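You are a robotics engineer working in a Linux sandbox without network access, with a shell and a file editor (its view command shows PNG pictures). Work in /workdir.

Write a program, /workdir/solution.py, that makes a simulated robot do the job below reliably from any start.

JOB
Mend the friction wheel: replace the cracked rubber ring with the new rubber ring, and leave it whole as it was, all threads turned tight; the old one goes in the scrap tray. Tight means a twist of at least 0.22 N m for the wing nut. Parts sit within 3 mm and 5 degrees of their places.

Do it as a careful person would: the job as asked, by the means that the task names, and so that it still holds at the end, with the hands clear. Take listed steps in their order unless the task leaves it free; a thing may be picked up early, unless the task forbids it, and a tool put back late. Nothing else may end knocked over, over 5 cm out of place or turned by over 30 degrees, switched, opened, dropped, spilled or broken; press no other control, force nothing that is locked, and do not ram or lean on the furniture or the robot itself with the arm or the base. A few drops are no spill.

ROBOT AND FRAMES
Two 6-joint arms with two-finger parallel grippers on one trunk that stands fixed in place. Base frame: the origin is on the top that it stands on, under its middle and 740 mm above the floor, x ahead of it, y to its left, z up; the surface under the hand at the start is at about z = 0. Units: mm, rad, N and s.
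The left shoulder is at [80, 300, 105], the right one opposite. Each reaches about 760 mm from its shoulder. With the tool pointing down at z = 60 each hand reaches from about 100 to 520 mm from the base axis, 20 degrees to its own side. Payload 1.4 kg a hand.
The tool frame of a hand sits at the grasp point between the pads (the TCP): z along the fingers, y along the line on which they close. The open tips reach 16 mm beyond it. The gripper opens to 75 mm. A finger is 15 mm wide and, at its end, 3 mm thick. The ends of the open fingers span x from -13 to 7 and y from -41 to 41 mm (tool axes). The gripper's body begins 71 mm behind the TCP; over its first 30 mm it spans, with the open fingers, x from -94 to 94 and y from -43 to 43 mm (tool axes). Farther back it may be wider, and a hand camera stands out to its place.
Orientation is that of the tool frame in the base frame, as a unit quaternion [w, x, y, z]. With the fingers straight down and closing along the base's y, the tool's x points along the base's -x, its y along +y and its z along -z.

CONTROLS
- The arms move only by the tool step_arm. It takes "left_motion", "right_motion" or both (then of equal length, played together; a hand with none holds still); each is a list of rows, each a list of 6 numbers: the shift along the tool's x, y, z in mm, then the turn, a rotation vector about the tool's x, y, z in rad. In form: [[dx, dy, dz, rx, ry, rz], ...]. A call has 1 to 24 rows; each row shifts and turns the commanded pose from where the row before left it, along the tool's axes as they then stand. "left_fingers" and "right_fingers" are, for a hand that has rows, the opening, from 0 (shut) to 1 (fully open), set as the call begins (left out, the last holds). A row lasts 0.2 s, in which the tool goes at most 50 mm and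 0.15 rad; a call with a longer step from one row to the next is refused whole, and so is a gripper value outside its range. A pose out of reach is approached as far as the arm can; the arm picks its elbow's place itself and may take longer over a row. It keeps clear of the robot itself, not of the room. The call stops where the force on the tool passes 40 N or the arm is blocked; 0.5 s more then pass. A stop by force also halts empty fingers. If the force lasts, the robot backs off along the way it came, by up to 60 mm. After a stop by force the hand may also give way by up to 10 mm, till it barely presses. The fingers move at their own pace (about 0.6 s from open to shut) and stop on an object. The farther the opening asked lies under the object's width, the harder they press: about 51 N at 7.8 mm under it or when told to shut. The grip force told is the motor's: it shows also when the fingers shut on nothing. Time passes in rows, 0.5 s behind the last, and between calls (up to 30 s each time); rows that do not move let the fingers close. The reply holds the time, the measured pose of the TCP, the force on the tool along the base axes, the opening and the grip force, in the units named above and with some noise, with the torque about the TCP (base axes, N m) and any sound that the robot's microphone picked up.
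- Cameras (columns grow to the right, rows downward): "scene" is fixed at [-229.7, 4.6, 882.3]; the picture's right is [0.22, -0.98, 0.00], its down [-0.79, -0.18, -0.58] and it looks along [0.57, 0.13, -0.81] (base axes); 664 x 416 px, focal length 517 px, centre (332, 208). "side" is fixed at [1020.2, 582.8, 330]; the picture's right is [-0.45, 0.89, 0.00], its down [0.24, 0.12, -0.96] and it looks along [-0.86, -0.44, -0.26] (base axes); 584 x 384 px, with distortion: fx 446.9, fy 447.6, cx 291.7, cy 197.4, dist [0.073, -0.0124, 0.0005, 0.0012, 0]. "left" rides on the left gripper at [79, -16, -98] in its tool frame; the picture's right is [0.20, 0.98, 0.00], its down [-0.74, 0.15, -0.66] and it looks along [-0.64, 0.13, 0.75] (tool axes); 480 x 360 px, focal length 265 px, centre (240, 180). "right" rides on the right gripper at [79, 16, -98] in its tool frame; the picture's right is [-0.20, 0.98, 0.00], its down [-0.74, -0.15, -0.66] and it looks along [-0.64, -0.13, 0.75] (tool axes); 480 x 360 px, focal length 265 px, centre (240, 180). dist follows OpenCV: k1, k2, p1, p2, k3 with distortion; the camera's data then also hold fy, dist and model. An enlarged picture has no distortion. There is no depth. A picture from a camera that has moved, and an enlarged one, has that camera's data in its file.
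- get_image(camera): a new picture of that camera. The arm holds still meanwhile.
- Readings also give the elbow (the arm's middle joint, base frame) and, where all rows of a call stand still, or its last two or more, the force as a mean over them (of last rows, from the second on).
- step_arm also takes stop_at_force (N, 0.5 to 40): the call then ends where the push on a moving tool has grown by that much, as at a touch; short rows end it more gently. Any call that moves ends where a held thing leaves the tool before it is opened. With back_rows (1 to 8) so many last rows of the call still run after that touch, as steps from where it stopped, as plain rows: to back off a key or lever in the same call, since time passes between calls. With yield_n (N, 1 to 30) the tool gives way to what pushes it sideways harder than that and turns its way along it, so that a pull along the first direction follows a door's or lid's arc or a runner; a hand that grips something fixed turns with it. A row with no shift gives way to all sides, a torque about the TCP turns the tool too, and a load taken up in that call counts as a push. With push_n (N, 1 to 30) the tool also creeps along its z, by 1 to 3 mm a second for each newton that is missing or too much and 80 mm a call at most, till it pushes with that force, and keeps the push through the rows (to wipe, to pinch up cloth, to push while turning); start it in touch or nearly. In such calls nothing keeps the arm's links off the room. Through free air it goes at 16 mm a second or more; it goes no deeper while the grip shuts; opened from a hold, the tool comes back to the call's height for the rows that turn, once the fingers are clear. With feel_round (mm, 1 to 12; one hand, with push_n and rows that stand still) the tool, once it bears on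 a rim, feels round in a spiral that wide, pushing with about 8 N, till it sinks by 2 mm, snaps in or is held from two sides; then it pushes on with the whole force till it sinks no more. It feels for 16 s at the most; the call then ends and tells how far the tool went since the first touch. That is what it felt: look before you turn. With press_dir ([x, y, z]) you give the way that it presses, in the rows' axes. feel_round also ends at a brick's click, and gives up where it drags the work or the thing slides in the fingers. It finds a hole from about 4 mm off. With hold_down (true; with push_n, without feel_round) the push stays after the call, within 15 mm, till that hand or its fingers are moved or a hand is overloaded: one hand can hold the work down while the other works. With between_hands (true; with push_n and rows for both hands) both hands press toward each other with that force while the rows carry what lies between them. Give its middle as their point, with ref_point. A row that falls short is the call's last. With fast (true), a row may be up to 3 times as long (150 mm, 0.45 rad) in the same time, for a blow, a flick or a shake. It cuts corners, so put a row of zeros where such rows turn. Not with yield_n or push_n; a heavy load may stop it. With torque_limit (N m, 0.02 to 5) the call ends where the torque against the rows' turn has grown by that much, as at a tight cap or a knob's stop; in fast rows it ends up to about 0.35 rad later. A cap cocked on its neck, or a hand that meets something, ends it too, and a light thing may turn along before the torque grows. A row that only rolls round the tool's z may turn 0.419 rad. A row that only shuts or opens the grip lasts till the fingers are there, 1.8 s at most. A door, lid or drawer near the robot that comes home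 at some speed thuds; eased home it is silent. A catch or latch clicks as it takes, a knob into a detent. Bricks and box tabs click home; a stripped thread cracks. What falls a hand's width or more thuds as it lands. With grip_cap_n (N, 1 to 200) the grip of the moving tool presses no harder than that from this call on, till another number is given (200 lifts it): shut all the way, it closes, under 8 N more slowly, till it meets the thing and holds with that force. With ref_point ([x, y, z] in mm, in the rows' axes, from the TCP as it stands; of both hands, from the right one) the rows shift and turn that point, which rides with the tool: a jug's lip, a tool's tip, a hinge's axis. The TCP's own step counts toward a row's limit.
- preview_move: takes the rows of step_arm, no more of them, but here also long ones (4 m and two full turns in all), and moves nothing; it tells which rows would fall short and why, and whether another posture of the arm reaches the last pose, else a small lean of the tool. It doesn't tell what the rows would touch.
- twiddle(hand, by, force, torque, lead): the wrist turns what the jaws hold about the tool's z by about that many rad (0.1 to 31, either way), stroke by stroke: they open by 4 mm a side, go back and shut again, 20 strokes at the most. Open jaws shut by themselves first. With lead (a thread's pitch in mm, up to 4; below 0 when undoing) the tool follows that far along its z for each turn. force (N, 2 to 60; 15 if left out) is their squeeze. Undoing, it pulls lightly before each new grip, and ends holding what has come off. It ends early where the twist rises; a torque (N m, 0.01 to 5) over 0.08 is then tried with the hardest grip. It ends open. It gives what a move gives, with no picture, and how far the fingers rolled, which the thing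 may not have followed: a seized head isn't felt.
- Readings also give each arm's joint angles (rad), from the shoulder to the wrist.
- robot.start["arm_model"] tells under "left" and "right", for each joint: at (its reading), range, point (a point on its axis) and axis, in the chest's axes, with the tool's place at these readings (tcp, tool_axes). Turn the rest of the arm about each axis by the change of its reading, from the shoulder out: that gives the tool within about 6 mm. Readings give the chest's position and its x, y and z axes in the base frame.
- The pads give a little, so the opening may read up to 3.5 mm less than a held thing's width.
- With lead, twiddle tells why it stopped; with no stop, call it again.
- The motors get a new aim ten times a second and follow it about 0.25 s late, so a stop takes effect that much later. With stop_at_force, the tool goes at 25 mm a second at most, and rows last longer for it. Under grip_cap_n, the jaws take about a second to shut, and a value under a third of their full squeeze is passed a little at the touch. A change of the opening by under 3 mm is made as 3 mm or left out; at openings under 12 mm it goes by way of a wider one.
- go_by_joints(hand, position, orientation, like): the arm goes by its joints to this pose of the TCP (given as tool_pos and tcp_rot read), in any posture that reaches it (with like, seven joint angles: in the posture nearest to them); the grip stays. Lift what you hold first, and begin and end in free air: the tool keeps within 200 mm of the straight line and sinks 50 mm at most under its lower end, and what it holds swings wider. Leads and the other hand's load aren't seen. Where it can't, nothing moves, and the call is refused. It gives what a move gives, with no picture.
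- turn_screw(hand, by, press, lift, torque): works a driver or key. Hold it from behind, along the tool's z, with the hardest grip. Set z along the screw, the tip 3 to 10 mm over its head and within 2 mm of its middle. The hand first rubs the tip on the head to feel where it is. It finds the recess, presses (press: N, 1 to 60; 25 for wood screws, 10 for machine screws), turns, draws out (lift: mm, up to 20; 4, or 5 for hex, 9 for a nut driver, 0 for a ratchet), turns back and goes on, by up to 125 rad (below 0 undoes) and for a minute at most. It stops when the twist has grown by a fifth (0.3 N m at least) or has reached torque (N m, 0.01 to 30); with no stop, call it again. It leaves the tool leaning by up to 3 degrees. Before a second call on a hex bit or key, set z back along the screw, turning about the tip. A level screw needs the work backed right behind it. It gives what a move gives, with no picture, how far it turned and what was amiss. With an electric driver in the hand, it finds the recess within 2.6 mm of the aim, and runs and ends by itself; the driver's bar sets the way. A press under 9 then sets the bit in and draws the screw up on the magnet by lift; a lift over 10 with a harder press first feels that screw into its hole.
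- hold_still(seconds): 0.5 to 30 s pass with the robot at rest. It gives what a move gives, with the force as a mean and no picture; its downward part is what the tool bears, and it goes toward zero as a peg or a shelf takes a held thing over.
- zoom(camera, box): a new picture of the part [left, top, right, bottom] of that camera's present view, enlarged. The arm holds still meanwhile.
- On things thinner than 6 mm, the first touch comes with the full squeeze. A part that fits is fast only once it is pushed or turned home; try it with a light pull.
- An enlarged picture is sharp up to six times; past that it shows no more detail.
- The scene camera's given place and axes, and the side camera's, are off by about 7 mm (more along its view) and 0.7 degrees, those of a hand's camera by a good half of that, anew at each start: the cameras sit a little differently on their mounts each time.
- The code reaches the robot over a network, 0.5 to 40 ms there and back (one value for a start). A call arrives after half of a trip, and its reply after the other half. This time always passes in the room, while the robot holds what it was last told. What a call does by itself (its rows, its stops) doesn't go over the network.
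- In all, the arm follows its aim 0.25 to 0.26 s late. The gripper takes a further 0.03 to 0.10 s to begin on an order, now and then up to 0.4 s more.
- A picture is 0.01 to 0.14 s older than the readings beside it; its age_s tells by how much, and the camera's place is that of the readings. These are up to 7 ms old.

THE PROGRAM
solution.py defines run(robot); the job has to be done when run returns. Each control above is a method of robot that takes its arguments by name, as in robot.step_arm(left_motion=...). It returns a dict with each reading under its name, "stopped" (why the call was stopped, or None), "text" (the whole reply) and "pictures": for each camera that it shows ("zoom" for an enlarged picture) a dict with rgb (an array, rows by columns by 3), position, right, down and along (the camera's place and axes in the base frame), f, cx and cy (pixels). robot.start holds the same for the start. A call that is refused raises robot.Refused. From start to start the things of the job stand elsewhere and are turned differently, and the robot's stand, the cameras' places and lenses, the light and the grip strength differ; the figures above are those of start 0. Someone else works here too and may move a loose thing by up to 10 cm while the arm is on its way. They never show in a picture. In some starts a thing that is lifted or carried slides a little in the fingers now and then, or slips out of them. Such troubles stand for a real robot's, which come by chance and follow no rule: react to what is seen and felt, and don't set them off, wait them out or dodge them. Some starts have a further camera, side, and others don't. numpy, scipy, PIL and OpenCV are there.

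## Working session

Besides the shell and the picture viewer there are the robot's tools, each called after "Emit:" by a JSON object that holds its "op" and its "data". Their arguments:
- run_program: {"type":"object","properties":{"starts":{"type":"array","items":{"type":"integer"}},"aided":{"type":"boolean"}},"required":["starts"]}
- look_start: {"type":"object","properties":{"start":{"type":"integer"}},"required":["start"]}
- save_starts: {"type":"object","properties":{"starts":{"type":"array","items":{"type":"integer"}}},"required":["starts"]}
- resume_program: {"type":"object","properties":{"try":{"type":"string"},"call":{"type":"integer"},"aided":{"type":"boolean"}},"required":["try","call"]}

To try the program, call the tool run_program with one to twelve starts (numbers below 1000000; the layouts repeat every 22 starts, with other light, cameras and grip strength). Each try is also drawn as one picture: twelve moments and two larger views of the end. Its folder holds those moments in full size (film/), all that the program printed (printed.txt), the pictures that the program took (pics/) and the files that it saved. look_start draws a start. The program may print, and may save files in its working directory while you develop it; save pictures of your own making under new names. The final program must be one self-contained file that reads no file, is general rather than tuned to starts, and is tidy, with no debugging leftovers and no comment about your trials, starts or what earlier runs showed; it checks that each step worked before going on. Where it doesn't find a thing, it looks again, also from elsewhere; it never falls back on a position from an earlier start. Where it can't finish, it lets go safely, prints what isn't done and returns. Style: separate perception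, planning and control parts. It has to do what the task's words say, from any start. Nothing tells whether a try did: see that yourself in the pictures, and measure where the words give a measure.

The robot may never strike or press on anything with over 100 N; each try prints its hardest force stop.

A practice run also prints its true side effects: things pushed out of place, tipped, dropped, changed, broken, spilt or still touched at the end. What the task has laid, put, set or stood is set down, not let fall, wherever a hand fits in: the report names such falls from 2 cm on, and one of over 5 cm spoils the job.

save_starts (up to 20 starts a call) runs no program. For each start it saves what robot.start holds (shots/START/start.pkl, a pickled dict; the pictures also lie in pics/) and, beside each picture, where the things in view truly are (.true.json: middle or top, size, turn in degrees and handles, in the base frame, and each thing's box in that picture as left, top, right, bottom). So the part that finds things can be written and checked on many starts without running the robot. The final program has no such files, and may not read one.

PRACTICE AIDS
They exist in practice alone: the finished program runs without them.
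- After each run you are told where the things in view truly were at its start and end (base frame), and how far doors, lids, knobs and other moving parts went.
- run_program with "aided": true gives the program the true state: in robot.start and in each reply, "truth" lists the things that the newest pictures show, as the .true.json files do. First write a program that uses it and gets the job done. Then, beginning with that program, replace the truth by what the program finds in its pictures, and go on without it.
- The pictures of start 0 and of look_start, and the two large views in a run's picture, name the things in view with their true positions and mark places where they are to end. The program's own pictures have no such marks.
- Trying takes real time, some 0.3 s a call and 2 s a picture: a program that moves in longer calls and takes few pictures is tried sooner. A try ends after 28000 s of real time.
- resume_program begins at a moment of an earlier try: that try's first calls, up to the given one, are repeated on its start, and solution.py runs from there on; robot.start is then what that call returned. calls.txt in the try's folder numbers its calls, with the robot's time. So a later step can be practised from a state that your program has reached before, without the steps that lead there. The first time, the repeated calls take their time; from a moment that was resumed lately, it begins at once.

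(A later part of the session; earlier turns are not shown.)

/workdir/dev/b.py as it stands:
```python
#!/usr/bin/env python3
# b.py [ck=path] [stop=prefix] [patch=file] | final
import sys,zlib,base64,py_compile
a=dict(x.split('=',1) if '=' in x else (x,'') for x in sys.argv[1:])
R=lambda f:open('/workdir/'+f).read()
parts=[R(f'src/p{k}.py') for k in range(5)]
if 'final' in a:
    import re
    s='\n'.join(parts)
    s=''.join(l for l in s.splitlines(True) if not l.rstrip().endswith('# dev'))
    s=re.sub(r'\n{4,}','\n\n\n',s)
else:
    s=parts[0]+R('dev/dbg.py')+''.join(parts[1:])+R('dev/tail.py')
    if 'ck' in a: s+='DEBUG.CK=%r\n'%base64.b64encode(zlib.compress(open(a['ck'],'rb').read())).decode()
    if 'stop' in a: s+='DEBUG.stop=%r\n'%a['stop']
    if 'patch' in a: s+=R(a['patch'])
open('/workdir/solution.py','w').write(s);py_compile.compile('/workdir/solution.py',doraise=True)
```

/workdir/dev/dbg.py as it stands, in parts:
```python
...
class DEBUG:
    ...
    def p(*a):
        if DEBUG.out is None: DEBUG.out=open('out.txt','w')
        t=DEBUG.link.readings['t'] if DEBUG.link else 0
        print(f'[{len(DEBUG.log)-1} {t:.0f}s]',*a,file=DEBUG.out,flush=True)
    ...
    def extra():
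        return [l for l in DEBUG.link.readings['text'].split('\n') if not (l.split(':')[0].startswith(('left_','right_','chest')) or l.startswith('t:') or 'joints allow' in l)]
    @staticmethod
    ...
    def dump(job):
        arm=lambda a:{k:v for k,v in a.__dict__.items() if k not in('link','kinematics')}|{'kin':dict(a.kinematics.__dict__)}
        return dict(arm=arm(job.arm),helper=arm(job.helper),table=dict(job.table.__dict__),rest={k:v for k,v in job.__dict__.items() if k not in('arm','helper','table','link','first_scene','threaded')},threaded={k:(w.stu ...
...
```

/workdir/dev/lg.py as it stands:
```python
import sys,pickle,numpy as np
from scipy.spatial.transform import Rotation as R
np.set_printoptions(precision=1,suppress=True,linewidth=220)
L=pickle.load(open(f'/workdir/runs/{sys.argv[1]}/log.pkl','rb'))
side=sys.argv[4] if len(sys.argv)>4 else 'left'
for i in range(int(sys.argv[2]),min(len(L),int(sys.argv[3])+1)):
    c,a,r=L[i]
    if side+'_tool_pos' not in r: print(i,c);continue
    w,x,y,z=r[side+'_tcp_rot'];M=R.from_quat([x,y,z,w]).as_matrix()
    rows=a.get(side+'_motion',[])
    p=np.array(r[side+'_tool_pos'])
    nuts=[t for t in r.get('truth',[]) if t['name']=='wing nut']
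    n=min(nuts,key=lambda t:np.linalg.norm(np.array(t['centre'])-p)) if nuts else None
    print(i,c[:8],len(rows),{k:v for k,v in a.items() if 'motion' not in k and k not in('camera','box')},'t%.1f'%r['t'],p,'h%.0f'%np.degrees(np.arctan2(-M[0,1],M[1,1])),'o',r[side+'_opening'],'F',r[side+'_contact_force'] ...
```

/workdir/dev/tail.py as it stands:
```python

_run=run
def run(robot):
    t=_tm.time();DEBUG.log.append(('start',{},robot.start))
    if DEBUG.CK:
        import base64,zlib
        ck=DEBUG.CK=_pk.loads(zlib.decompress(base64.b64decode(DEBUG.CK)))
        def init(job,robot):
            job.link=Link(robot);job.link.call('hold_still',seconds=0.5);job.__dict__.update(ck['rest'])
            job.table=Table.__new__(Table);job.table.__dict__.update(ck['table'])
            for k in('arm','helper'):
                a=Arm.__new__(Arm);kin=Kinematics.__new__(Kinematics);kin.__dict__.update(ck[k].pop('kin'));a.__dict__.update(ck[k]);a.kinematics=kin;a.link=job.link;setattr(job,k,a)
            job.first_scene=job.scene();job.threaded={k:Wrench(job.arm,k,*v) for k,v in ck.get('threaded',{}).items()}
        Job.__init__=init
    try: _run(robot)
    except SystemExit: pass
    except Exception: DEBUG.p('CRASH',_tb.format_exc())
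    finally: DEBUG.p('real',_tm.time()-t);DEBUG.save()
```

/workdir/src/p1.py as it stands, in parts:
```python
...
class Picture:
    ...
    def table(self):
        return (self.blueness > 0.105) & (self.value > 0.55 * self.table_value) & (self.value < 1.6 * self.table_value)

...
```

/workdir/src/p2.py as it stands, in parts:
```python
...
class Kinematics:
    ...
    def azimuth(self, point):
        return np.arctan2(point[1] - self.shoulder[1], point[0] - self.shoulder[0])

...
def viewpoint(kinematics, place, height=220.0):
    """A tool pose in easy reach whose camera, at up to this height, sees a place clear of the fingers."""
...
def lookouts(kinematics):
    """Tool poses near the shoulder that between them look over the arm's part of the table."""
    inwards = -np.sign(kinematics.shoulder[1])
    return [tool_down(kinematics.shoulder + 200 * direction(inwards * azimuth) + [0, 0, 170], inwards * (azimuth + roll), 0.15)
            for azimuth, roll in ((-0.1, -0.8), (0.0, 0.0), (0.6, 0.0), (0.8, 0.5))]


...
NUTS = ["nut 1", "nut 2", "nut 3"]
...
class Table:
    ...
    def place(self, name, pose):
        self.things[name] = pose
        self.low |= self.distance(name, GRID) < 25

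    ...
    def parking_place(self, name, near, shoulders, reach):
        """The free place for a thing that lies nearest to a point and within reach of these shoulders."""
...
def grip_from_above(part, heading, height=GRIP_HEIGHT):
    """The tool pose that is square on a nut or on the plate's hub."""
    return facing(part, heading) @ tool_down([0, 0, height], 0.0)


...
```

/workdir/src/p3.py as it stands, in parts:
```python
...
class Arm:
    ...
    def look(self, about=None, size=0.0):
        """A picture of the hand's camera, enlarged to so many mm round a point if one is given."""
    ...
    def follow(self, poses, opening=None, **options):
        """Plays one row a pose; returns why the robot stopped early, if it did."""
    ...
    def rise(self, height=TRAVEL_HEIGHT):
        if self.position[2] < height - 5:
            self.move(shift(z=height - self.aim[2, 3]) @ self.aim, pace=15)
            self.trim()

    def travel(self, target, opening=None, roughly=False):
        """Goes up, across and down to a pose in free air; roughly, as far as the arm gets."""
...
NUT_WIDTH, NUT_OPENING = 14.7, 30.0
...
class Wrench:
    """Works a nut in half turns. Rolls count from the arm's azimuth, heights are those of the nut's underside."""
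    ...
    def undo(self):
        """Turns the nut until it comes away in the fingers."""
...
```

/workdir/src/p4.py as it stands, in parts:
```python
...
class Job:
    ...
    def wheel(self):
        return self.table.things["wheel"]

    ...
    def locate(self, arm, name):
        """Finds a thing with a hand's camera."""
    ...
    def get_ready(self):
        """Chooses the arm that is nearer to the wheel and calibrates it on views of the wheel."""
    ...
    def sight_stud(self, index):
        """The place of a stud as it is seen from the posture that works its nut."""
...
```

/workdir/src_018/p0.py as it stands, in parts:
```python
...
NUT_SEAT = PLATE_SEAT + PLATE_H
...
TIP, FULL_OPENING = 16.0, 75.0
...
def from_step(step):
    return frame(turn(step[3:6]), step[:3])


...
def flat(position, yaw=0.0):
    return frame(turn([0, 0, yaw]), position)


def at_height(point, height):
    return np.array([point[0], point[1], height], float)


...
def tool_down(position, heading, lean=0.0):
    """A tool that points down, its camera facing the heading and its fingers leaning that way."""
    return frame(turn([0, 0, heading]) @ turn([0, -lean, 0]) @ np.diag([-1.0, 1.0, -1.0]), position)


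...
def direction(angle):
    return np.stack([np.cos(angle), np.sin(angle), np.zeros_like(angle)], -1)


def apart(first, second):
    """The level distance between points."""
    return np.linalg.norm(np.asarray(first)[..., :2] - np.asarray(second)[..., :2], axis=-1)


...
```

Emit:
{"op": "run_program", "data": {"starts": [0,2,5,7,8,10,11,13,15,16,19,21], "aided": true}}

```text
start 0: the program ran to its end; ended at 1106 s after 604 calls; force stops 0; side effects: none; picture: runs/020_start0/film.png
truly, at the start (base frame, mm): new rubber ring middle [258.0, -267.0, 8.0], turned 77.0 degrees; clamp plate middle [332.0, 92.0, 56.0], turned -135.0 degrees; wing nut middle [301.0, 60.0, 59.0], turned -135.0 degrees; wing nut middle [376.0, 80.0, 59.0], turned -135.0 degrees; wing nut middle [321.0, 135.0, 59.0], turned -135.0 degrees; cracked rubber ring middle [332.0, 92.0, 38.0], turned -135.0 degrees; scrap top [446.0, 331.0, 4.0], turned -147.0 degrees; scrap tray middle [446.0, 331.0, 15.0], turned -147.0 degrees; leaflet middle [606.0, -34.0, 133.0], turned -135.0 degrees
truly, at the end (base frame, mm): new rubber ring middle [333.0, 92.0, 38.0], turned 171.0 degrees; clamp plate middle [333.0, 92.0, 56.0], turned -135.0 degrees; wing nut middle [301.0, 60.0, 58.0], turned 11.0 degrees; wing nut middle [376.0, 80.0, 58.0], turned 25.0 degrees; wing nut middle [321.0, 135.0, 58.0], turned 26.0 degrees; cracked rubber ring middle [445.0, 333.0, 12.0], turned -100.0 degrees; scrap top [446.0, 331.0, 4.0], turned -147.0 degrees; scrap tray middle [446.0, 331.0, 15.0], turned -147.0 degrees

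start 2: the program ran to its end; ended at 1092 s after 558 calls; force stops 0; side effects: none; picture: runs/020_start2/film.png
truly, at the start (base frame, mm): new rubber ring middle [147.0, -128.0, 8.0], turned -113.0 degrees; clamp plate middle [297.0, 127.0, 56.0], turned -135.0 degrees; wing nut middle [265.0, 95.0, 59.0], turned -135.0 degrees; wing nut middle [340.0, 116.0, 59.0], turned -135.0 degrees; wing nut middle [285.0, 171.0, 59.0], turned -135.0 degrees; cracked rubber ring middle [297.0, 127.0, 38.0], turned -135.0 degrees; scrap top [492.0, 270.0, 4.0], turned -167.0 degrees; scrap tray middle [492.0, 270.0, 15.0], turned -167.0 degrees; leaflet middle [551.0, -69.0, 133.0], turned -135.0 degrees
truly, at the end (base frame, mm): new rubber ring middle [297.0, 128.0, 38.0], turned -75.0 degrees; clamp plate middle [298.0, 127.0, 56.0], turned -136.0 degrees; wing nut middle [265.0, 95.0, 58.0], turned 26.0 degrees; wing nut middle [340.0, 116.0, 58.0], turned 28.0 degrees; wing nut middle [285.0, 171.0, 58.0], turned 36.0 degrees; cracked rubber ring middle [493.0, 271.0, 12.0], turned 174.0 degrees; scrap top [492.0, 270.0, 4.0], turned -167.0 degrees; scrap tray middle [492.0, 270.0, 15.0], turned -167.0 degrees; leaflet middle [551.0, -69.0, 133.0], turned -135.0 degrees
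Stopped, as the wheel doesn't look whole. Not done: check the mended wheel.

start 5: the program ran to its end; ended at 1031 s after 551 calls; force stops 0; side effects: none; picture: runs/020_start5/film.png
truly, at the start (base frame, mm): new rubber ring middle [198.0, 40.0, 8.0], turned -148.0 degrees; clamp plate middle [403.0, 233.0, 56.0], turned -135.0 degrees; wing nut middle [371.0, 202.0, 59.0], turned -135.0 degrees; wing nut middle [447.0, 222.0, 59.0], turned -135.0 degrees; wing nut middle [391.0, 277.0, 59.0], turned -135.0 degrees; cracked rubber ring middle [403.0, 233.0, 38.0], turned -135.0 degrees; scrap tray middle [561.0, 480.0, 15.0], turned -151.0 degrees; leaflet middle [694.0, 121.0, 133.0], turned -126.0 degrees
truly, at the end (base frame, mm): new rubber ring middle [404.0, 233.0, 38.0], turned -120.0 degrees; clamp plate middle [403.0, 233.0, 56.0], turned -135.0 degrees; wing nut middle [371.0, 202.0, 58.0], turned -135.0 degrees; wing nut middle [447.0, 222.0, 58.0], turned -130.0 degrees; wing nut middle [391.0, 277.0, 58.0], turned -120.0 degrees; cracked rubber ring middle [561.0, 481.0, 12.0], turned -164.0 degrees; scrap top [561.0, 480.0, 4.0], turned -151.0 degrees; scrap tray middle [561.0, 480.0, 15.0], turned -151.0 degrees

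start 7: the program ran to its end; ended at 1040 s after 558 calls; force stops 0; side effects: none; picture: runs/020_start7/film.png
truly, at the start (base frame, mm): new rubber ring middle [205.0, -6.0, 8.0], turned -135.0 degrees; clamp plate middle [403.0, 163.0, 56.0], turned -135.0 degrees; wing nut middle [371.0, 131.0, 59.0], turned -135.0 degrees; wing nut middle [447.0, 151.0, 59.0], turned -135.0 degrees; wing nut middle [391.0, 206.0, 59.0], turned -135.0 degrees; cracked rubber ring middle [403.0, 163.0, 38.0], turned -135.0 degrees; scrap top [531.0, 432.0, 4.0], turned -110.0 degrees; scrap tray middle [531.0, 432.0, 15.0], turned -110.0 degrees; leaflet middle [625.0, -74.0, 133.0], turned -133.0 degrees
truly, at the end (base frame, mm): new rubber ring middle [404.0, 162.0, 38.0], turned -99.0 degrees; clamp plate middle [403.0, 163.0, 56.0], turned -135.0 degrees; wing nut middle [371.0, 131.0, 58.0], turned 33.0 degrees; wing nut middle [447.0, 151.0, 58.0], turned -139.0 degrees; wing nut middle [391.0, 206.0, 58.0], turned -133.0 degrees; cracked rubber ring middle [523.0, 431.0, 12.0], turned -71.0 degrees; scrap top [531.0, 432.0, 4.0], turned -110.0 degrees; scrap tray middle [531.0, 432.0, 15.0], turned -110.0 degrees

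start 8: the program ran to its end; ended at 1045 s after 552 calls; force stops 0; side effects: none; picture: runs/020_start8/film.png
truly, at the start (base frame, mm): new rubber ring middle [261.0, 30.0, 8.0], turned -8.0 degrees; clamp plate middle [438.0, 198.0, 56.0], turned -135.0 degrees; wing nut middle [407.0, 166.0, 59.0], turned -135.0 degrees; wing nut middle [482.0, 186.0, 59.0], turned -135.0 degrees; wing nut middle [427.0, 241.0, 59.0], turned -135.0 degrees; cracked rubber ring middle [438.0, 198.0, 38.0], turned -135.0 degrees; scrap top [653.0, 319.0, 4.0], turned -118.0 degrees; scrap tray middle [653.0, 319.0, 15.0], turned -118.0 degrees; leaflet middle [606.0, -94.0, 133.0], turned -135.0 degrees
truly, at the end (base frame, mm): new rubber ring middle [438.0, 198.0, 38.0], turned 46.0 degrees; clamp plate middle [439.0, 198.0, 56.0], turned -135.0 degrees; wing nut middle [407.0, 166.0, 58.0], turned -136.0 degrees; wing nut middle [482.0, 186.0, 58.0], turned 172.0 degrees; wing nut middle [427.0, 241.0, 58.0], turned -125.0 degrees; cracked rubber ring middle [649.0, 318.0, 12.0], turned -80.0 degrees; scrap top [653.0, 319.0, 4.0], turned -118.0 degrees; leaflet middle [606.0, -94.0, 133.0], turned -135.0 degrees

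start 10: the program ran to its end; ended at 1040 s after 542 calls; force stops 0; side effects: none; picture: runs/020_start10/film.png
truly, at the start (base frame, mm): new rubber ring middle [247.0, -38.0, 8.0], turned -112.0 degrees; clamp plate middle [403.0, 233.0, 56.0], turned -135.0 degrees; wing nut middle [371.0, 202.0, 59.0], turned -135.0 degrees; wing nut middle [447.0, 222.0, 59.0], turned -135.0 degrees; wing nut middle [391.0, 277.0, 59.0], turned -135.0 degrees; cracked rubber ring middle [403.0, 233.0, 38.0], turned -135.0 degrees; scrap top [559.0, 503.0, 4.0], turned -108.0 degrees; scrap tray middle [559.0, 503.0, 15.0], turned -108.0 degrees; leaflet middle [656.0, 135.0, 133.0], turned -143.0 degrees
truly, at the end (base frame, mm): new rubber ring middle [404.0, 233.0, 38.0], turned -89.0 degrees; clamp plate middle [403.0, 234.0, 56.0], turned -135.0 degrees; wing nut middle [371.0, 202.0, 58.0], turned -135.0 degrees; wing nut middle [447.0, 222.0, 58.0], turned -127.0 degrees; wing nut middle [391.0, 277.0, 58.0], turned -139.0 degrees; cracked rubber ring middle [552.0, 502.0, 12.0], turned -53.0 degrees; scrap top [559.0, 503.0, 4.0], turned -108.0 degrees; scrap tray middle [559.0, 503.0, 15.0], turned -108.0 degrees

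start 11: the program ran to its end; ended at 1040 s after 558 calls; force stops 0; side effects: none; picture: runs/020_start11/film.png
truly, at the start (base frame, mm): new rubber ring middle [301.0, 294.0, 8.0], turned 139.0 degrees; clamp plate middle [332.0, 163.0, 56.0], turned -135.0 degrees; wing nut middle [301.0, 131.0, 59.0], turned -135.0 degrees; wing nut middle [376.0, 151.0, 59.0], turned -135.0 degrees; wing nut middle [321.0, 206.0, 59.0], turned -135.0 degrees; cracked rubber ring middle [332.0, 163.0, 38.0], turned -135.0 degrees; scrap top [572.0, 349.0, 4.0], turned -148.0 degrees; scrap tray middle [572.0, 349.0, 15.0], turned -148.0 degrees; leaflet middle [577.0, -24.0, 133.0], turned -141.0 degrees
truly, at the end (base frame, mm): new rubber ring middle [333.0, 163.0, 38.0], turned 106.0 degrees; clamp plate middle [333.0, 162.0, 56.0], turned -135.0 degrees; wing nut middle [301.0, 131.0, 58.0], turned 27.0 degrees; wing nut middle [376.0, 151.0, 58.0], turned 41.0 degrees; wing nut middle [321.0, 206.0, 58.0], turned -142.0 degrees; cracked rubber ring middle [569.0, 353.0, 12.0], turned -18.0 degrees; scrap top [572.0, 349.0, 4.0], turned -148.0 degrees; scrap tray middle [572.0, 349.0, 15.0], turned -148.0 degrees

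start 13: the program ran to its end; ended at 1047 s after 545 calls; force stops 0; side effects: none; picture: runs/020_start13/film.png
truly, at the start (base frame, mm): new rubber ring middle [256.0, 250.0, 8.0], turned 76.0 degrees; clamp plate middle [368.0, 127.0, 56.0], turned -135.0 degrees; wing nut middle [336.0, 95.0, 59.0], turned -135.0 degrees; wing nut middle [411.0, 116.0, 59.0], turned -135.0 degrees; wing nut middle [356.0, 171.0, 59.0], turned -135.0 degrees; cracked rubber ring middle [368.0, 127.0, 38.0], turned -135.0 degrees; scrap top [514.0, 309.0, 4.0], turned -135.0 degrees; scrap tray middle [514.0, 309.0, 15.0], turned -135.0 degrees; leaflet middle [618.0, -14.0, 133.0], turned -116.0 degrees
truly, at the end (base frame, mm): new rubber ring middle [370.0, 127.0, 38.0], turned 56.0 degrees; clamp plate middle [369.0, 127.0, 56.0], turned -135.0 degrees; wing nut middle [336.0, 95.0, 58.0], turned -95.0 degrees; wing nut middle [411.0, 116.0, 58.0], turned 42.0 degrees; wing nut middle [356.0, 171.0, 58.0], turned 50.0 degrees; cracked rubber ring middle [513.0, 311.0, 12.0], turned -95.0 degrees; scrap top [514.0, 309.0, 4.0], turned -135.0 degrees; scrap tray middle [514.0, 309.0, 15.0], turned -135.0 degrees

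start 15: the program ran to its end; ended at 1071 s after 563 calls; force stops 0; side effects: none; picture: runs/020_start15/film.png
truly, at the start (base frame, mm): new rubber ring middle [208.0, 21.0, 8.0], turned 40.0 degrees; clamp plate middle [368.0, 127.0, 56.0], turned -135.0 degrees; wing nut middle [336.0, 95.0, 59.0], turned -135.0 degrees; wing nut middle [411.0, 116.0, 59.0], turned -135.0 degrees; wing nut middle [356.0, 171.0, 59.0], turned -135.0 degrees; cracked rubber ring middle [368.0, 127.0, 38.0], turned -135.0 degrees; scrap top [565.0, 226.0, 4.0], turned -141.0 degrees; scrap tray middle [565.0, 226.0, 15.0], turned -141.0 degrees; leaflet middle [652.0, -32.0, 133.0], turned -131.0 degrees
truly, at the end (base frame, mm): new rubber ring middle [368.0, 127.0, 38.0], turned 65.0 degrees; clamp plate middle [368.0, 127.0, 56.0], turned -136.0 degrees; wing nut middle [336.0, 95.0, 58.0], turned 33.0 degrees; wing nut middle [411.0, 116.0, 58.0], turned -24.0 degrees; wing nut middle [356.0, 171.0, 58.0], turned 51.0 degrees; cracked rubber ring middle [559.0, 231.0, 12.0], turned -154.0 degrees; scrap top [565.0, 226.0, 4.0], turned -141.0 degrees; scrap tray middle [565.0, 226.0, 15.0], turned -141.0 degrees

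start 16: the program ran to its end; ended at 1068 s after 559 calls; force stops 0; side effects: none; picture: runs/020_start16/film.png
truly, at the start (base frame, mm): new rubber ring middle [207.0, 28.0, 8.0], turned -159.0 degrees; clamp plate middle [438.0, 198.0, 56.0], turned -135.0 degrees; wing nut middle [407.0, 166.0, 59.0], turned -135.0 degrees; wing nut middle [482.0, 186.0, 59.0], turned -135.0 degrees; wing nut middle [427.0, 241.0, 59.0], turned -135.0 degrees; cracked rubber ring middle [438.0, 198.0, 38.0], turned -135.0 degrees; scrap top [591.0, 418.0, 4.0], turned -124.0 degrees; scrap tray middle [591.0, 418.0, 15.0], turned -124.0 degrees; leaflet middle [658.0, 8.0, 133.0], turned -130.0 degrees
truly, at the end (base frame, mm): new rubber ring middle [439.0, 197.0, 38.0], turned -131.0 degrees; clamp plate middle [439.0, 198.0, 56.0], turned -135.0 degrees; wing nut middle [407.0, 166.0, 58.0], turned -139.0 degrees; wing nut middle [482.0, 186.0, 58.0], turned -132.0 degrees; wing nut middle [427.0, 241.0, 58.0], turned -136.0 degrees; cracked rubber ring middle [586.0, 421.0, 12.0], turned 5.0 degrees; scrap top [591.0, 418.0, 4.0], turned -124.0 degrees; scrap tray middle [591.0, 418.0, 15.0], turned -124.0 degrees

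start 19: the program ran to its end; ended at 852 s after 479 calls; force stops 2, the hardest at 40 N; side effects: none; picture: runs/020_start19/film.png
truly, at the start (base frame, mm): new rubber ring middle [203.0, -47.0, 8.0], turned 174.0 degrees; clamp plate middle [368.0, 127.0, 56.0], turned -135.0 degrees; wing nut middle [336.0, 95.0, 59.0], turned -135.0 degrees; wing nut middle [411.0, 116.0, 59.0], turned -135.0 degrees; wing nut middle [356.0, 171.0, 59.0], turned -135.0 degrees; cracked rubber ring middle [368.0, 127.0, 38.0], turned -135.0 degrees; scrap top [594.0, 274.0, 4.0], turned -131.0 degrees; scrap tray middle [594.0, 274.0, 15.0], turned -131.0 degrees; leaflet middle [652.0, -16.0, 133.0], turned -139.0 degrees
truly, at the end (base frame, mm): new rubber ring middle [368.0, 127.0, 38.0], turned -156.0 degrees; clamp plate middle [368.0, 128.0, 56.0], turned -135.0 degrees; wing nut middle [336.0, 95.0, 65.0], turned -130.0 degrees; wing nut middle [402.0, 301.0, 10.0], turned -22.0 degrees; wing nut middle [356.0, 171.0, 58.0], turned 38.0 degrees; cracked rubber ring middle [600.0, 268.0, 12.0], turned -79.0 degrees; scrap top [594.0, 274.0, 4.0], turned -131.0 degrees; scrap tray middle [594.0, 274.0, 15.0], turned -131.0 degrees
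Stopped, as the arm was held up: stopped in row 15 (left hand): the force on the tool passed its limit at 40 N (the readings are from after the stop); the commanded pose is now the measured one. Not done: screw nut 2 back on; screw nut 3 back on; check that nut 1 is tight; check that nut 2 is tight; check that nut 3 is tight; check the mended wheel.

start 21: the program ran to its end; ended at 1050 s after 567 calls; force stops 0; side effects: none; picture: runs/020_start21/film.png
truly, at the start (base frame, mm): new rubber ring middle [558.0, -378.0, 8.0], turned 67.0 degrees; clamp plate middle [368.0, -127.0, 56.0], turned -45.0 degrees; wing nut middle [400.0, -159.0, 59.0], turned -45.0 degrees; wing nut middle [379.0, -84.0, 59.0], turned -45.0 degrees; wing nut middle [324.0, -139.0, 59.0], turned -45.0 degrees; cracked rubber ring middle [368.0, -127.0, 38.0], turned -45.0 degrees; scrap top [260.0, 81.0, 4.0], turned -35.0 degrees; scrap tray middle [260.0, 81.0, 15.0], turned -35.0 degrees; leaflet middle [625.0, 66.0, 133.0], turned -49.0 degrees
truly, at the end (base frame, mm): new rubber ring middle [368.0, -128.0, 38.0], turned 97.0 degrees; clamp plate middle [368.0, -127.0, 56.0], turned -45.0 degrees; wing nut middle [400.0, -159.0, 58.0], turned 78.0 degrees; wing nut middle [379.0, -84.0, 58.0], turned 105.0 degrees; wing nut middle [324.0, -139.0, 58.0], turned 91.0 degrees; cracked rubber ring middle [268.0, 90.0, 12.0], turned 10.0 degrees; scrap top [260.0, 81.0, 4.0], turned -35.0 degrees; scrap tray middle [260.0, 81.0, 15.0], turned -35.0 degrees
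```

```bash
cd /workdir; python dev/b.py final; cp solution.py solution_020_final.py; for d in runs/020_*; do echo "## $d $(tail -1 $d/out.txt)"; grep -E 'MISSED|SLIP|TEXT|inspect|CRASH|FAILED|None' $d/out.txt | cut -c1-210 | head -12; grep 'tight at' $d/out.txt | sed -E 's/.*tight at ([0-9.]+).* T ([0-9.]+).*/\1:\2/' | tr '\n' ' '; echo; done
```

```text
## runs/020_start0 [604 1106s] real 1792.8430724143982
[598 1096s] inspect [129  48  33  26  11  17] [132  48  48  32  13  32] [-0.9 -1.2 -0.6 -0.   0.   0. ]
48.6:0.59 48.7:0.58 48.6:0.53 48.5:0.92 48.5:0.69 48.5:0.74 
## runs/020_start10 [542 1040s] real 1649.8900589942932
[1 2s] TEXT ['head pan, tilt: [0.363, 1.045]'] 75.0
[2 4s] TEXT ['head pan, tilt: [0.363, 1.045]'] 75.0
[3 6s] TEXT ['head pan, tilt: [0.363, 1.045]'] 75.0
[5 8s] TEXT ['head pan, tilt: [0.363, 1.045]'] 75.0
[7 10s] TEXT ['head pan, tilt: [0.363, 1.045]'] 30.1
[9 13s] TEXT ['head pan, tilt: [0.363, 1.045]'] 30.1
[11 16s] TEXT ['head pan, tilt: [0.363, 1.045]'] 30.1
[13 20s] TEXT ['head pan, tilt: [0.363, 1.045]'] 30.1
[15 23s] TEXT ['head pan, tilt: [0.363, 1.045]'] 30.1
[17 26s] TEXT ['head pan, tilt: [0.363, 1.045]'] 30.1
[19 32s] TEXT ['head pan, tilt: [0.363, 1.045]'] 74.7
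[21 34s] TEXT ['head pan, tilt: [0.363, 1.045]'] 74.7
48.6:0.53 48.6:0.63 48.6:0.7 48.5:0.57 48.5:0.74 48.5:0.78 
## runs/020_start11 [558 1040s] real 1677.3657784461975
[552 1030s] inspect [132  32  35  21  10  17] [135  48  48  32  20  32] [-0.7 -0.4 -0.4 -0.   0.  -0. ]
48.6:0.66 48.6:0.62 48.6:0.55 48.5:0.82 48.5:0.56 48.5:0.53 
## runs/020_start13 [545 1047s] real 1692.2482314109802
[539 1037s] inspect [130  48  34  31  14  23] [134  48  48  32  15  32] [-1.1 -1.4 -1.2 -0.   0.   0. ]
48.7:0.57 48.5:0.6 48.7:0.54 48.5:0.63 48.5:0.66 48.5:0.59 
## runs/020_start15 [563 1070s] real 1684.8261892795563
[463 887s] stud None
[557 1061s] inspect [132  48  40  29  14  19] [133  48  48  32  20  32] [ 0.8 -0.2 -0.  -0.   0.   0. ]
48.7:0.55 48.7:0.53 48.5:0.71 48.5:0.54 48.5:0.54 48.5:0.56 
## runs/020_start16 [559 1068s] real 1713.9669058322906
[553 1058s] inspect [129  48  26  23  21  24] [132  48  48  32  29  32] [-0.2 -0.2 -0.7 -0.   0.  -0. ]
48.6:0.71 48.6:0.68 48.6:0.54 48.5:0.64 48.5:0.7 48.5:0.64 
## runs/020_start19 [479 852s] real 1446.7471001148224
[405 737s] TEXT ['stopped in row 1 (left hand): the held thing left the tool; the commanded pose is now the measured one'] 0.0
[405 737s] SLIP nut 2 [335.5  90.3  83.1] yaw -127 tilt 0.3 ([336, 95, 65], -130.0, 0)
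[405 737s] MISSED the nut 2 slipped out of the fingers
[407 742s] locate nut 2 None ([336, 95, 65], -130.0, 0)
[412 749s] locate nut 2 None ([336, 95, 65], -130.0, 0)
[418 758s] locate nut 2 None ([336, 95, 65], -130.0, 0)
[421 761s] MISSED nut 2 is nowhere to be seen
[423 765s] locate nut 2 None ([336, 95, 65], -130.0, 0)
[428 772s] locate nut 2 None ([336, 95, 65], -130.0, 0)
[433 782s] TEXT ['stops so far: 1, the hardest at 40 N', 'stopped in row 2 (left hand): the force on the tool passed its limit at 40 N (the readings are from after the stop); the commanded pose is now the measu
[433 782s] MISSED the arm was held up: stopped in row 2 (left hand): the force on the tool passed its limit at 40 N (the readings are from after the stop); the commanded pose is now the measured one
[434 783s] TEXT ['stops so far: 1, the hardest at 40 N'] 30.2
48.6:0.72 
## runs/020_start2 [558 1092s] real 1816.750462770462
[552 1082s] inspect [135  48  22  23   3  19] [139  48  48  32  10  32] [ 0.3  1.2  0.1 -0.   0.   0. ]
[552 1082s] FAILED the wheel doesn't look whole
48.6:0.57 48.7:0.56 48.7:0.68 48.5:0.62 48.5:0.53 48.5:0.89 
## runs/020_start21 [567 1050s] real 1797.1719648838043
[561 1041s] inspect [129  46  34  21  20  23] [134  48  48  32  32  32] [ 0.1  1.   0.  -0.  -0.   0. ]
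48.7:0.6 48.6:0.58 48.6:0.74 48.5:0.56 48.5:0.57 48.5:0.73 
## runs/020_start5 [551 1031s] real 1655.9665696620941
[545 1022s] inspect [134  48  32  25  21  23] [136  48  48  32  32  32] [-0.3  2.1 -0.1  0.   0.  -0. ]
48.6:0.57 48.6:0.56 48.6:0.74 48.5:0.59 48.5:0.63 48.5:0.53 
## runs/020_start7 [558 1040s] real 1668.092824935913
[552 1030s] inspect [132  48  40  25  15  26] [134  48  48  32  24  32] [-0.2  1.7  0.2  0.   0.  -0. ]
48.7:0.55 48.6:0.55 48.6:0.59 48.5:0.58 48.5:0.62 48.5:0.6 
## runs/020_start8 [552 1045s] real 1789.8036048412323
[546 1035s] inspect [126  37  32  29  20  22] [134  48  48  32  32  32] [ 0.4 -1.5 -0.6 -0.   0.   0. ]
48.7:0.55 48.7:0.57 48.5:0.61 48.5:0.68 48.5:0.67 48.5:0.53 
```

```bash
cd /workdir && python dev/lg.py 020_start19 392 408 | cut -c1-200; grep -v '  ~' runs/020_start19/out.txt | sed -n '/screw nut 2/,$p' | cut -c1-170 | head -12; for d in runs/020_*; do grep -E 'MISSED|SLIP|CRASH|FAILED|None' $d/out.txt | grep -v start19 | wc -l; done | tr '\n' ' '; python - <<'E'
import pickle
L=pickle.load(open('/workdir/runs/020_start10/log.pkl','rb'));print(L[0][2]['text'][:1500]);print(L[0][2]['pictures'].keys())
E
```

```text
392 step_arm 4 {} t722.4 [334.9  90.9  88.3] h75 o 14.9 F [-0.4, 0.2, 0.0] T -0.03  ([336.0, 96.0, 77.0], 74.0, 1)
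393 step_arm 1 {} t723.1 [335.4  90.7  85.5] h75 o 14.9 F [-0.1, -0.4, -0.9] T 0.02  ([337.0, 95.0, 74.0], 74.0, 1)
394 step_arm 1 {} t723.8 [334.6  90.1  83.2] h75 o 14.9 F [1.3, 0.6, -0.2] T 0.02  ([336.0, 95.0, 72.0], 74.0, 1)
395 step_arm 1 {} t724.6 [334.   90.7  81.4] h75 o 14.9 F [-1.6, 0.5, -1.1] T 0.0  ([335.0, 95.0, 71.0], 74.0, 2)
396 step_arm 1 {} t725.3 [334.1  89.8  82. ] h75 o 14.9 F [-0.1, 0.6, -0.5] T 0.01  ([335.0, 95.0, 71.0], 74.0, 2)
397 step_arm 1 {} t726.0 [335.2  89.5  81.4] h75 o 14.9 F [1.3, -0.4, 1.2] T 0.0  ([336.0, 94.0, 70.0], 74.0, 2)
398 step_arm 1 {} t726.8 [334.7  89.3  79.3] h75 o 14.9 F [1.1, 0.5, 1.6] T -0.01  ([336.0, 94.0, 68.0], 74.0, 2)
399 step_arm 1 {} t727.5 [335.   90.6  77.3] h75 o 14.6 F [0.3, 0.2, 2.7] T 0.06  ([336.0, 95.0, 66.0], 75.0, 0)
400 step_arm 1 {} t728.3 [335.   90.5  77.1] h75 o 14.6 F [1.0, 0.0, 7.7] T 0.02  ([336.0, 95.0, 66.0], 75.0, 0)
401 step_arm 1 {} t729.0 [335.   90.6  76.9] h75 o 14.6 F [0.9, -0.3, 8.4] T 0.05  ([336.0, 95.0, 66.0], 75.0, 0)
402 step_arm 24 {} t734.6 [330.9  90.2  73.5] h-117 o 14.6 F [1.2, -0.2, 6.4] T 0.06  ([336.0, 95.0, 65.0], -114.0, 0)
403 step_arm 1 {} t735.4 [330.8  90.2  73.7] h-125 o 14.6 F [-0.2, 0.2, 4.4] T 0.04  ([336.0, 95.0, 65.0], -122.0, 0)
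404 step_arm 2 {} t736.3 [329.8  91.   77.8] h-125 o 12.7 F [-0.3, 1.5, -5.9] T -0.02  ([336.0, 95.0, 65.0], -108.0, 0)
405 step_arm 1 {} t737.2 [333.2  89.  101.4] h-125 o 0.0 F [-0.5, -0.7, -0.6] T -0.01 stopped in row 1 (left hand): the held t ([336.0, 95.0, 65.0], -130.0, 0)
406 step_arm 19 {'left_fingers': 0.4} t741.7 [335.1  88.8  88.5] h-36 o 30.2 F [-0.2, -1.3, 18.9] T -0.04  ([336.0, 95.0, 65.0], -130.0, 0)
407 zoom
408 step_arm 3 {} t743.0 [334.5  88.7  89.8] h-36 o 30.0 F [-1.7, 0.1, 4.3] T -0.03  ([336.0, 95.0, 65.0], -130.0, 0)
[372 698s] ===== screw nut 2 back on (ck 6)
[375 704s] locate nut 2 [238.8  85.1   2.3] yaw 108 tilt 0.0 ([243, 86, 10], -71.0, 0)
[377 705s] close [239.1  85.1   1.1] yaw 108 tilt 0.0 ([243, 86, 10], -71.0, 0)
[385 718s] refit [ 0.9 -0.8 -1.3  0.  -0.3  0. ]
[388 719s] stud [-0.2 -1.3  0. ]
[391 721s] stud [-1.3 -2.4  0. ]
[401 729s] nut gap -3.0  o 14.6 F [ 0.9 -0.3  8.4] T 0.05 p [ 0.3  0.5 -2.5] h 110 ([336, 95, 66], 75.0, 0)
[404 736s] pull 4.1  o 12.7 F [-0.3  1.5 -5.9] T -0.02 p [-0.6  1.7  1.8] h -89 ([336, 95, 65], -108.0, 0)
[405 737s] TEXT ['stopped in row 1 (left hand): the held thing left the tool; the commanded pose is now the measured one'] 0.0
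[405 737s] SLIP nut 2 [335.5  90.3  83.1] yaw -127 tilt 0.3 ([336, 95, 65], -130.0, 0)
[405 737s] MISSED the nut 2 slipped out of the fingers
[407 742s] locate nut 2 None ([336, 95, 65], -130.0, 0)
0 0 0 0 1 0 20 1 0 0 0 0 t: 0.0
left_tool_pos: [397.1, 296.1, 110.3]
left_tcp_rot: [-0.011, 0.0, 1.0, -0.004]
left_contact_force: [0.3, -0.1, 0.9]
left_wrist_torque: [0.01, -0.04, 0.03]
left_opening: 75.0
left_finger_force: 0.0
left_joint angles: [0.007, 0.447, 0.0, 1.34, 1.377, 1.564, 0.007]
left_elbow: [194.1, 299.1, 343.0]
right_tool_pos: [388.8, -219.8, 117.2]
right_tcp_rot: [-0.015, -0.001, 1.0, 0.0]
right_contact_force: [0.0, 0.2, 0.2]
right_wrist_torque: [-0.02, 0.0, 0.02]
right_opening: 75.0
right_finger_force: 0.0
right_joint angles: [0.209, 0.457, 0.0, 1.299, 1.415, 1.564, 0.208]
right_elbow: [193.0, -272.1, 342.1]
chest position: [-0.1, -0.1, 105.0]
chest axes: [[1.0, 0.0, 0.0], [0.0, 1.0, 0.0], [0.0, 0.0, 1.0]]
head pan, tilt: [0.363, 1.045]
dict_keys(['scene', 'right', 'left', 'side'])
```

View /workdir/runs/020_start10/film.png

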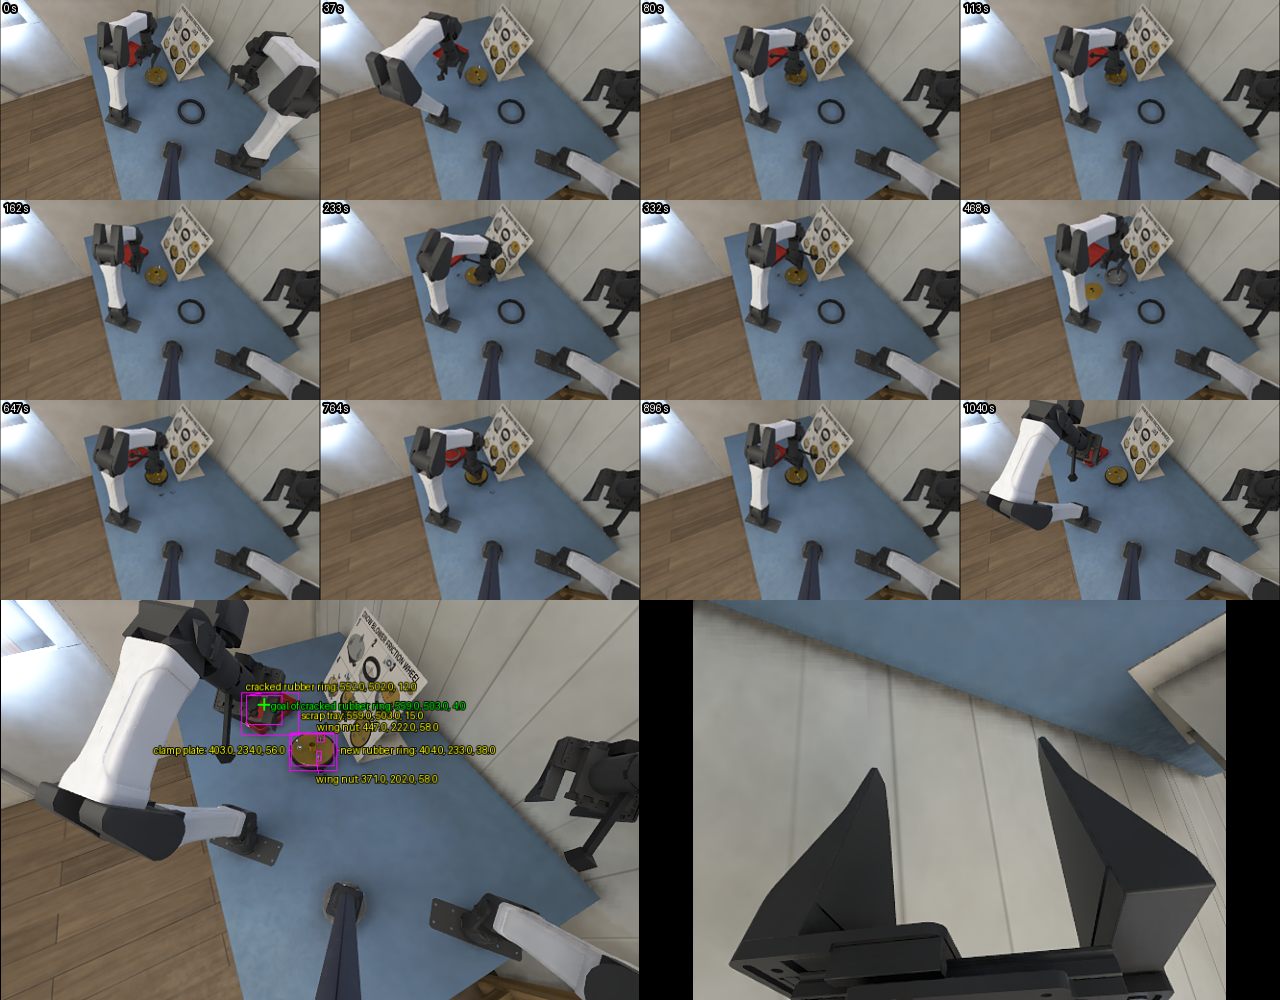

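```bash
cd /workdir && sed -i "s/or l.startswith('t:') or/or l.startswith(('t:','head pan')) or/" dev/dbg.py && cat > dev/xd.py <<'E'
def _run(robot):
    job=Job(robot);DEBUG.link=job.link
    job.get_ready();arm=job.arm;c=job.wheel[:3,3]
    rng=np.random.default_rng(int(abs(arm.offsets.sum())*1e6))
    job.locate(arm,'new ring')
    job.table.place('tray',flat([900,0,0]))
    for v in lookouts(arm.kinematics)[1:3]:
        arm.travel(v,FULL_OPENING,roughly=True);job.look(arm)
    shots=[];done=[]
    for k,name in enumerate(NUTS):
        stud=job.sight_stud(k);w=Wrench(arm,name,stud,NUT_SEAT);w.undo();arm.rise()
        if k<2: p=job.table.parking_place(name,c,[arm.kinematics.shoulder],370)
        else: p=c+rng.uniform(20,62)*direction(rng.uniform(0,6.28))
        lean=[0.6,0,0][k];roll=rng.uniform(-1.3,1.3)
        t=tool_down(at_height(p,100),arm.azimuth(p)+roll)@from_step([0,0,0,lean,0,0]) if k else tool_down(at_height(p,80),arm.azimuth(p)+roll)@from_step([0,0,0,-lean*np.sign(roll),0,0])
        arm.travel(t);arm.holds=None;arm.follow([arm.aim]*4,22)
        arm.travel(viewpoint(arm.kinematics,p),FULL_OPENING,roughly=True);arm.look();wide=len(DEBUG.log)-1
        T=[t for t in DEBUG.log[-1][2]['truth'] if t['name']=='wing nut']
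        W=np.array([t for t in DEBUG.log[-1][2]['truth'] if t['name']=='clamp plate'] [0]['centre']) if any(t['name']=='clamp plate' for t in DEBUG.log[-1][2]['truth']) else W
        T=[t for t in T if not(t['tilt']<3 and abs(t['centre'][2]-59)<1.5 and abs(apart(t['centre'],W)-45)<2) and all(apart(t['centre'],d)>3 for d in done)]
        if not T: DEBUG.p('lost');continue
        t=T[0];done.append(t['centre']);q=np.array(t['centre'])-W+c;q[2]=NUT_SEAT if t['centre'][2]>40 else 0
        DEBUG.p('DROP',k,p,q,t['centre'],t['yaw'],t['tilt'])
        job.table.place(name,flat(q))
        ids=[]
        for r in (0,1.2,-1.2):
            g=grip_from_above(flat(q+np.r_[rng.normal(0,5,2),0]),arm.azimuth(q)+r,55 if apart(q,c)>150 or q[2]>40 else 100)
            arm.travel(g,FULL_OPENING if r else NUT_OPENING);arm.look(at_height(g[:3,3],q[2]+8),35);ids.append(len(DEBUG.log)-1)
        shots.append(dict(k=k,p=p,q=q,truth=t,wide=wide,ids=ids,wheel=job.wheel,things=dict(job.table.things)))
        _pk.dump(shots,open('drops.pkl','wb'))
E
python dev/b.py patch=dev/xd.py
```

```text
(no output)
```

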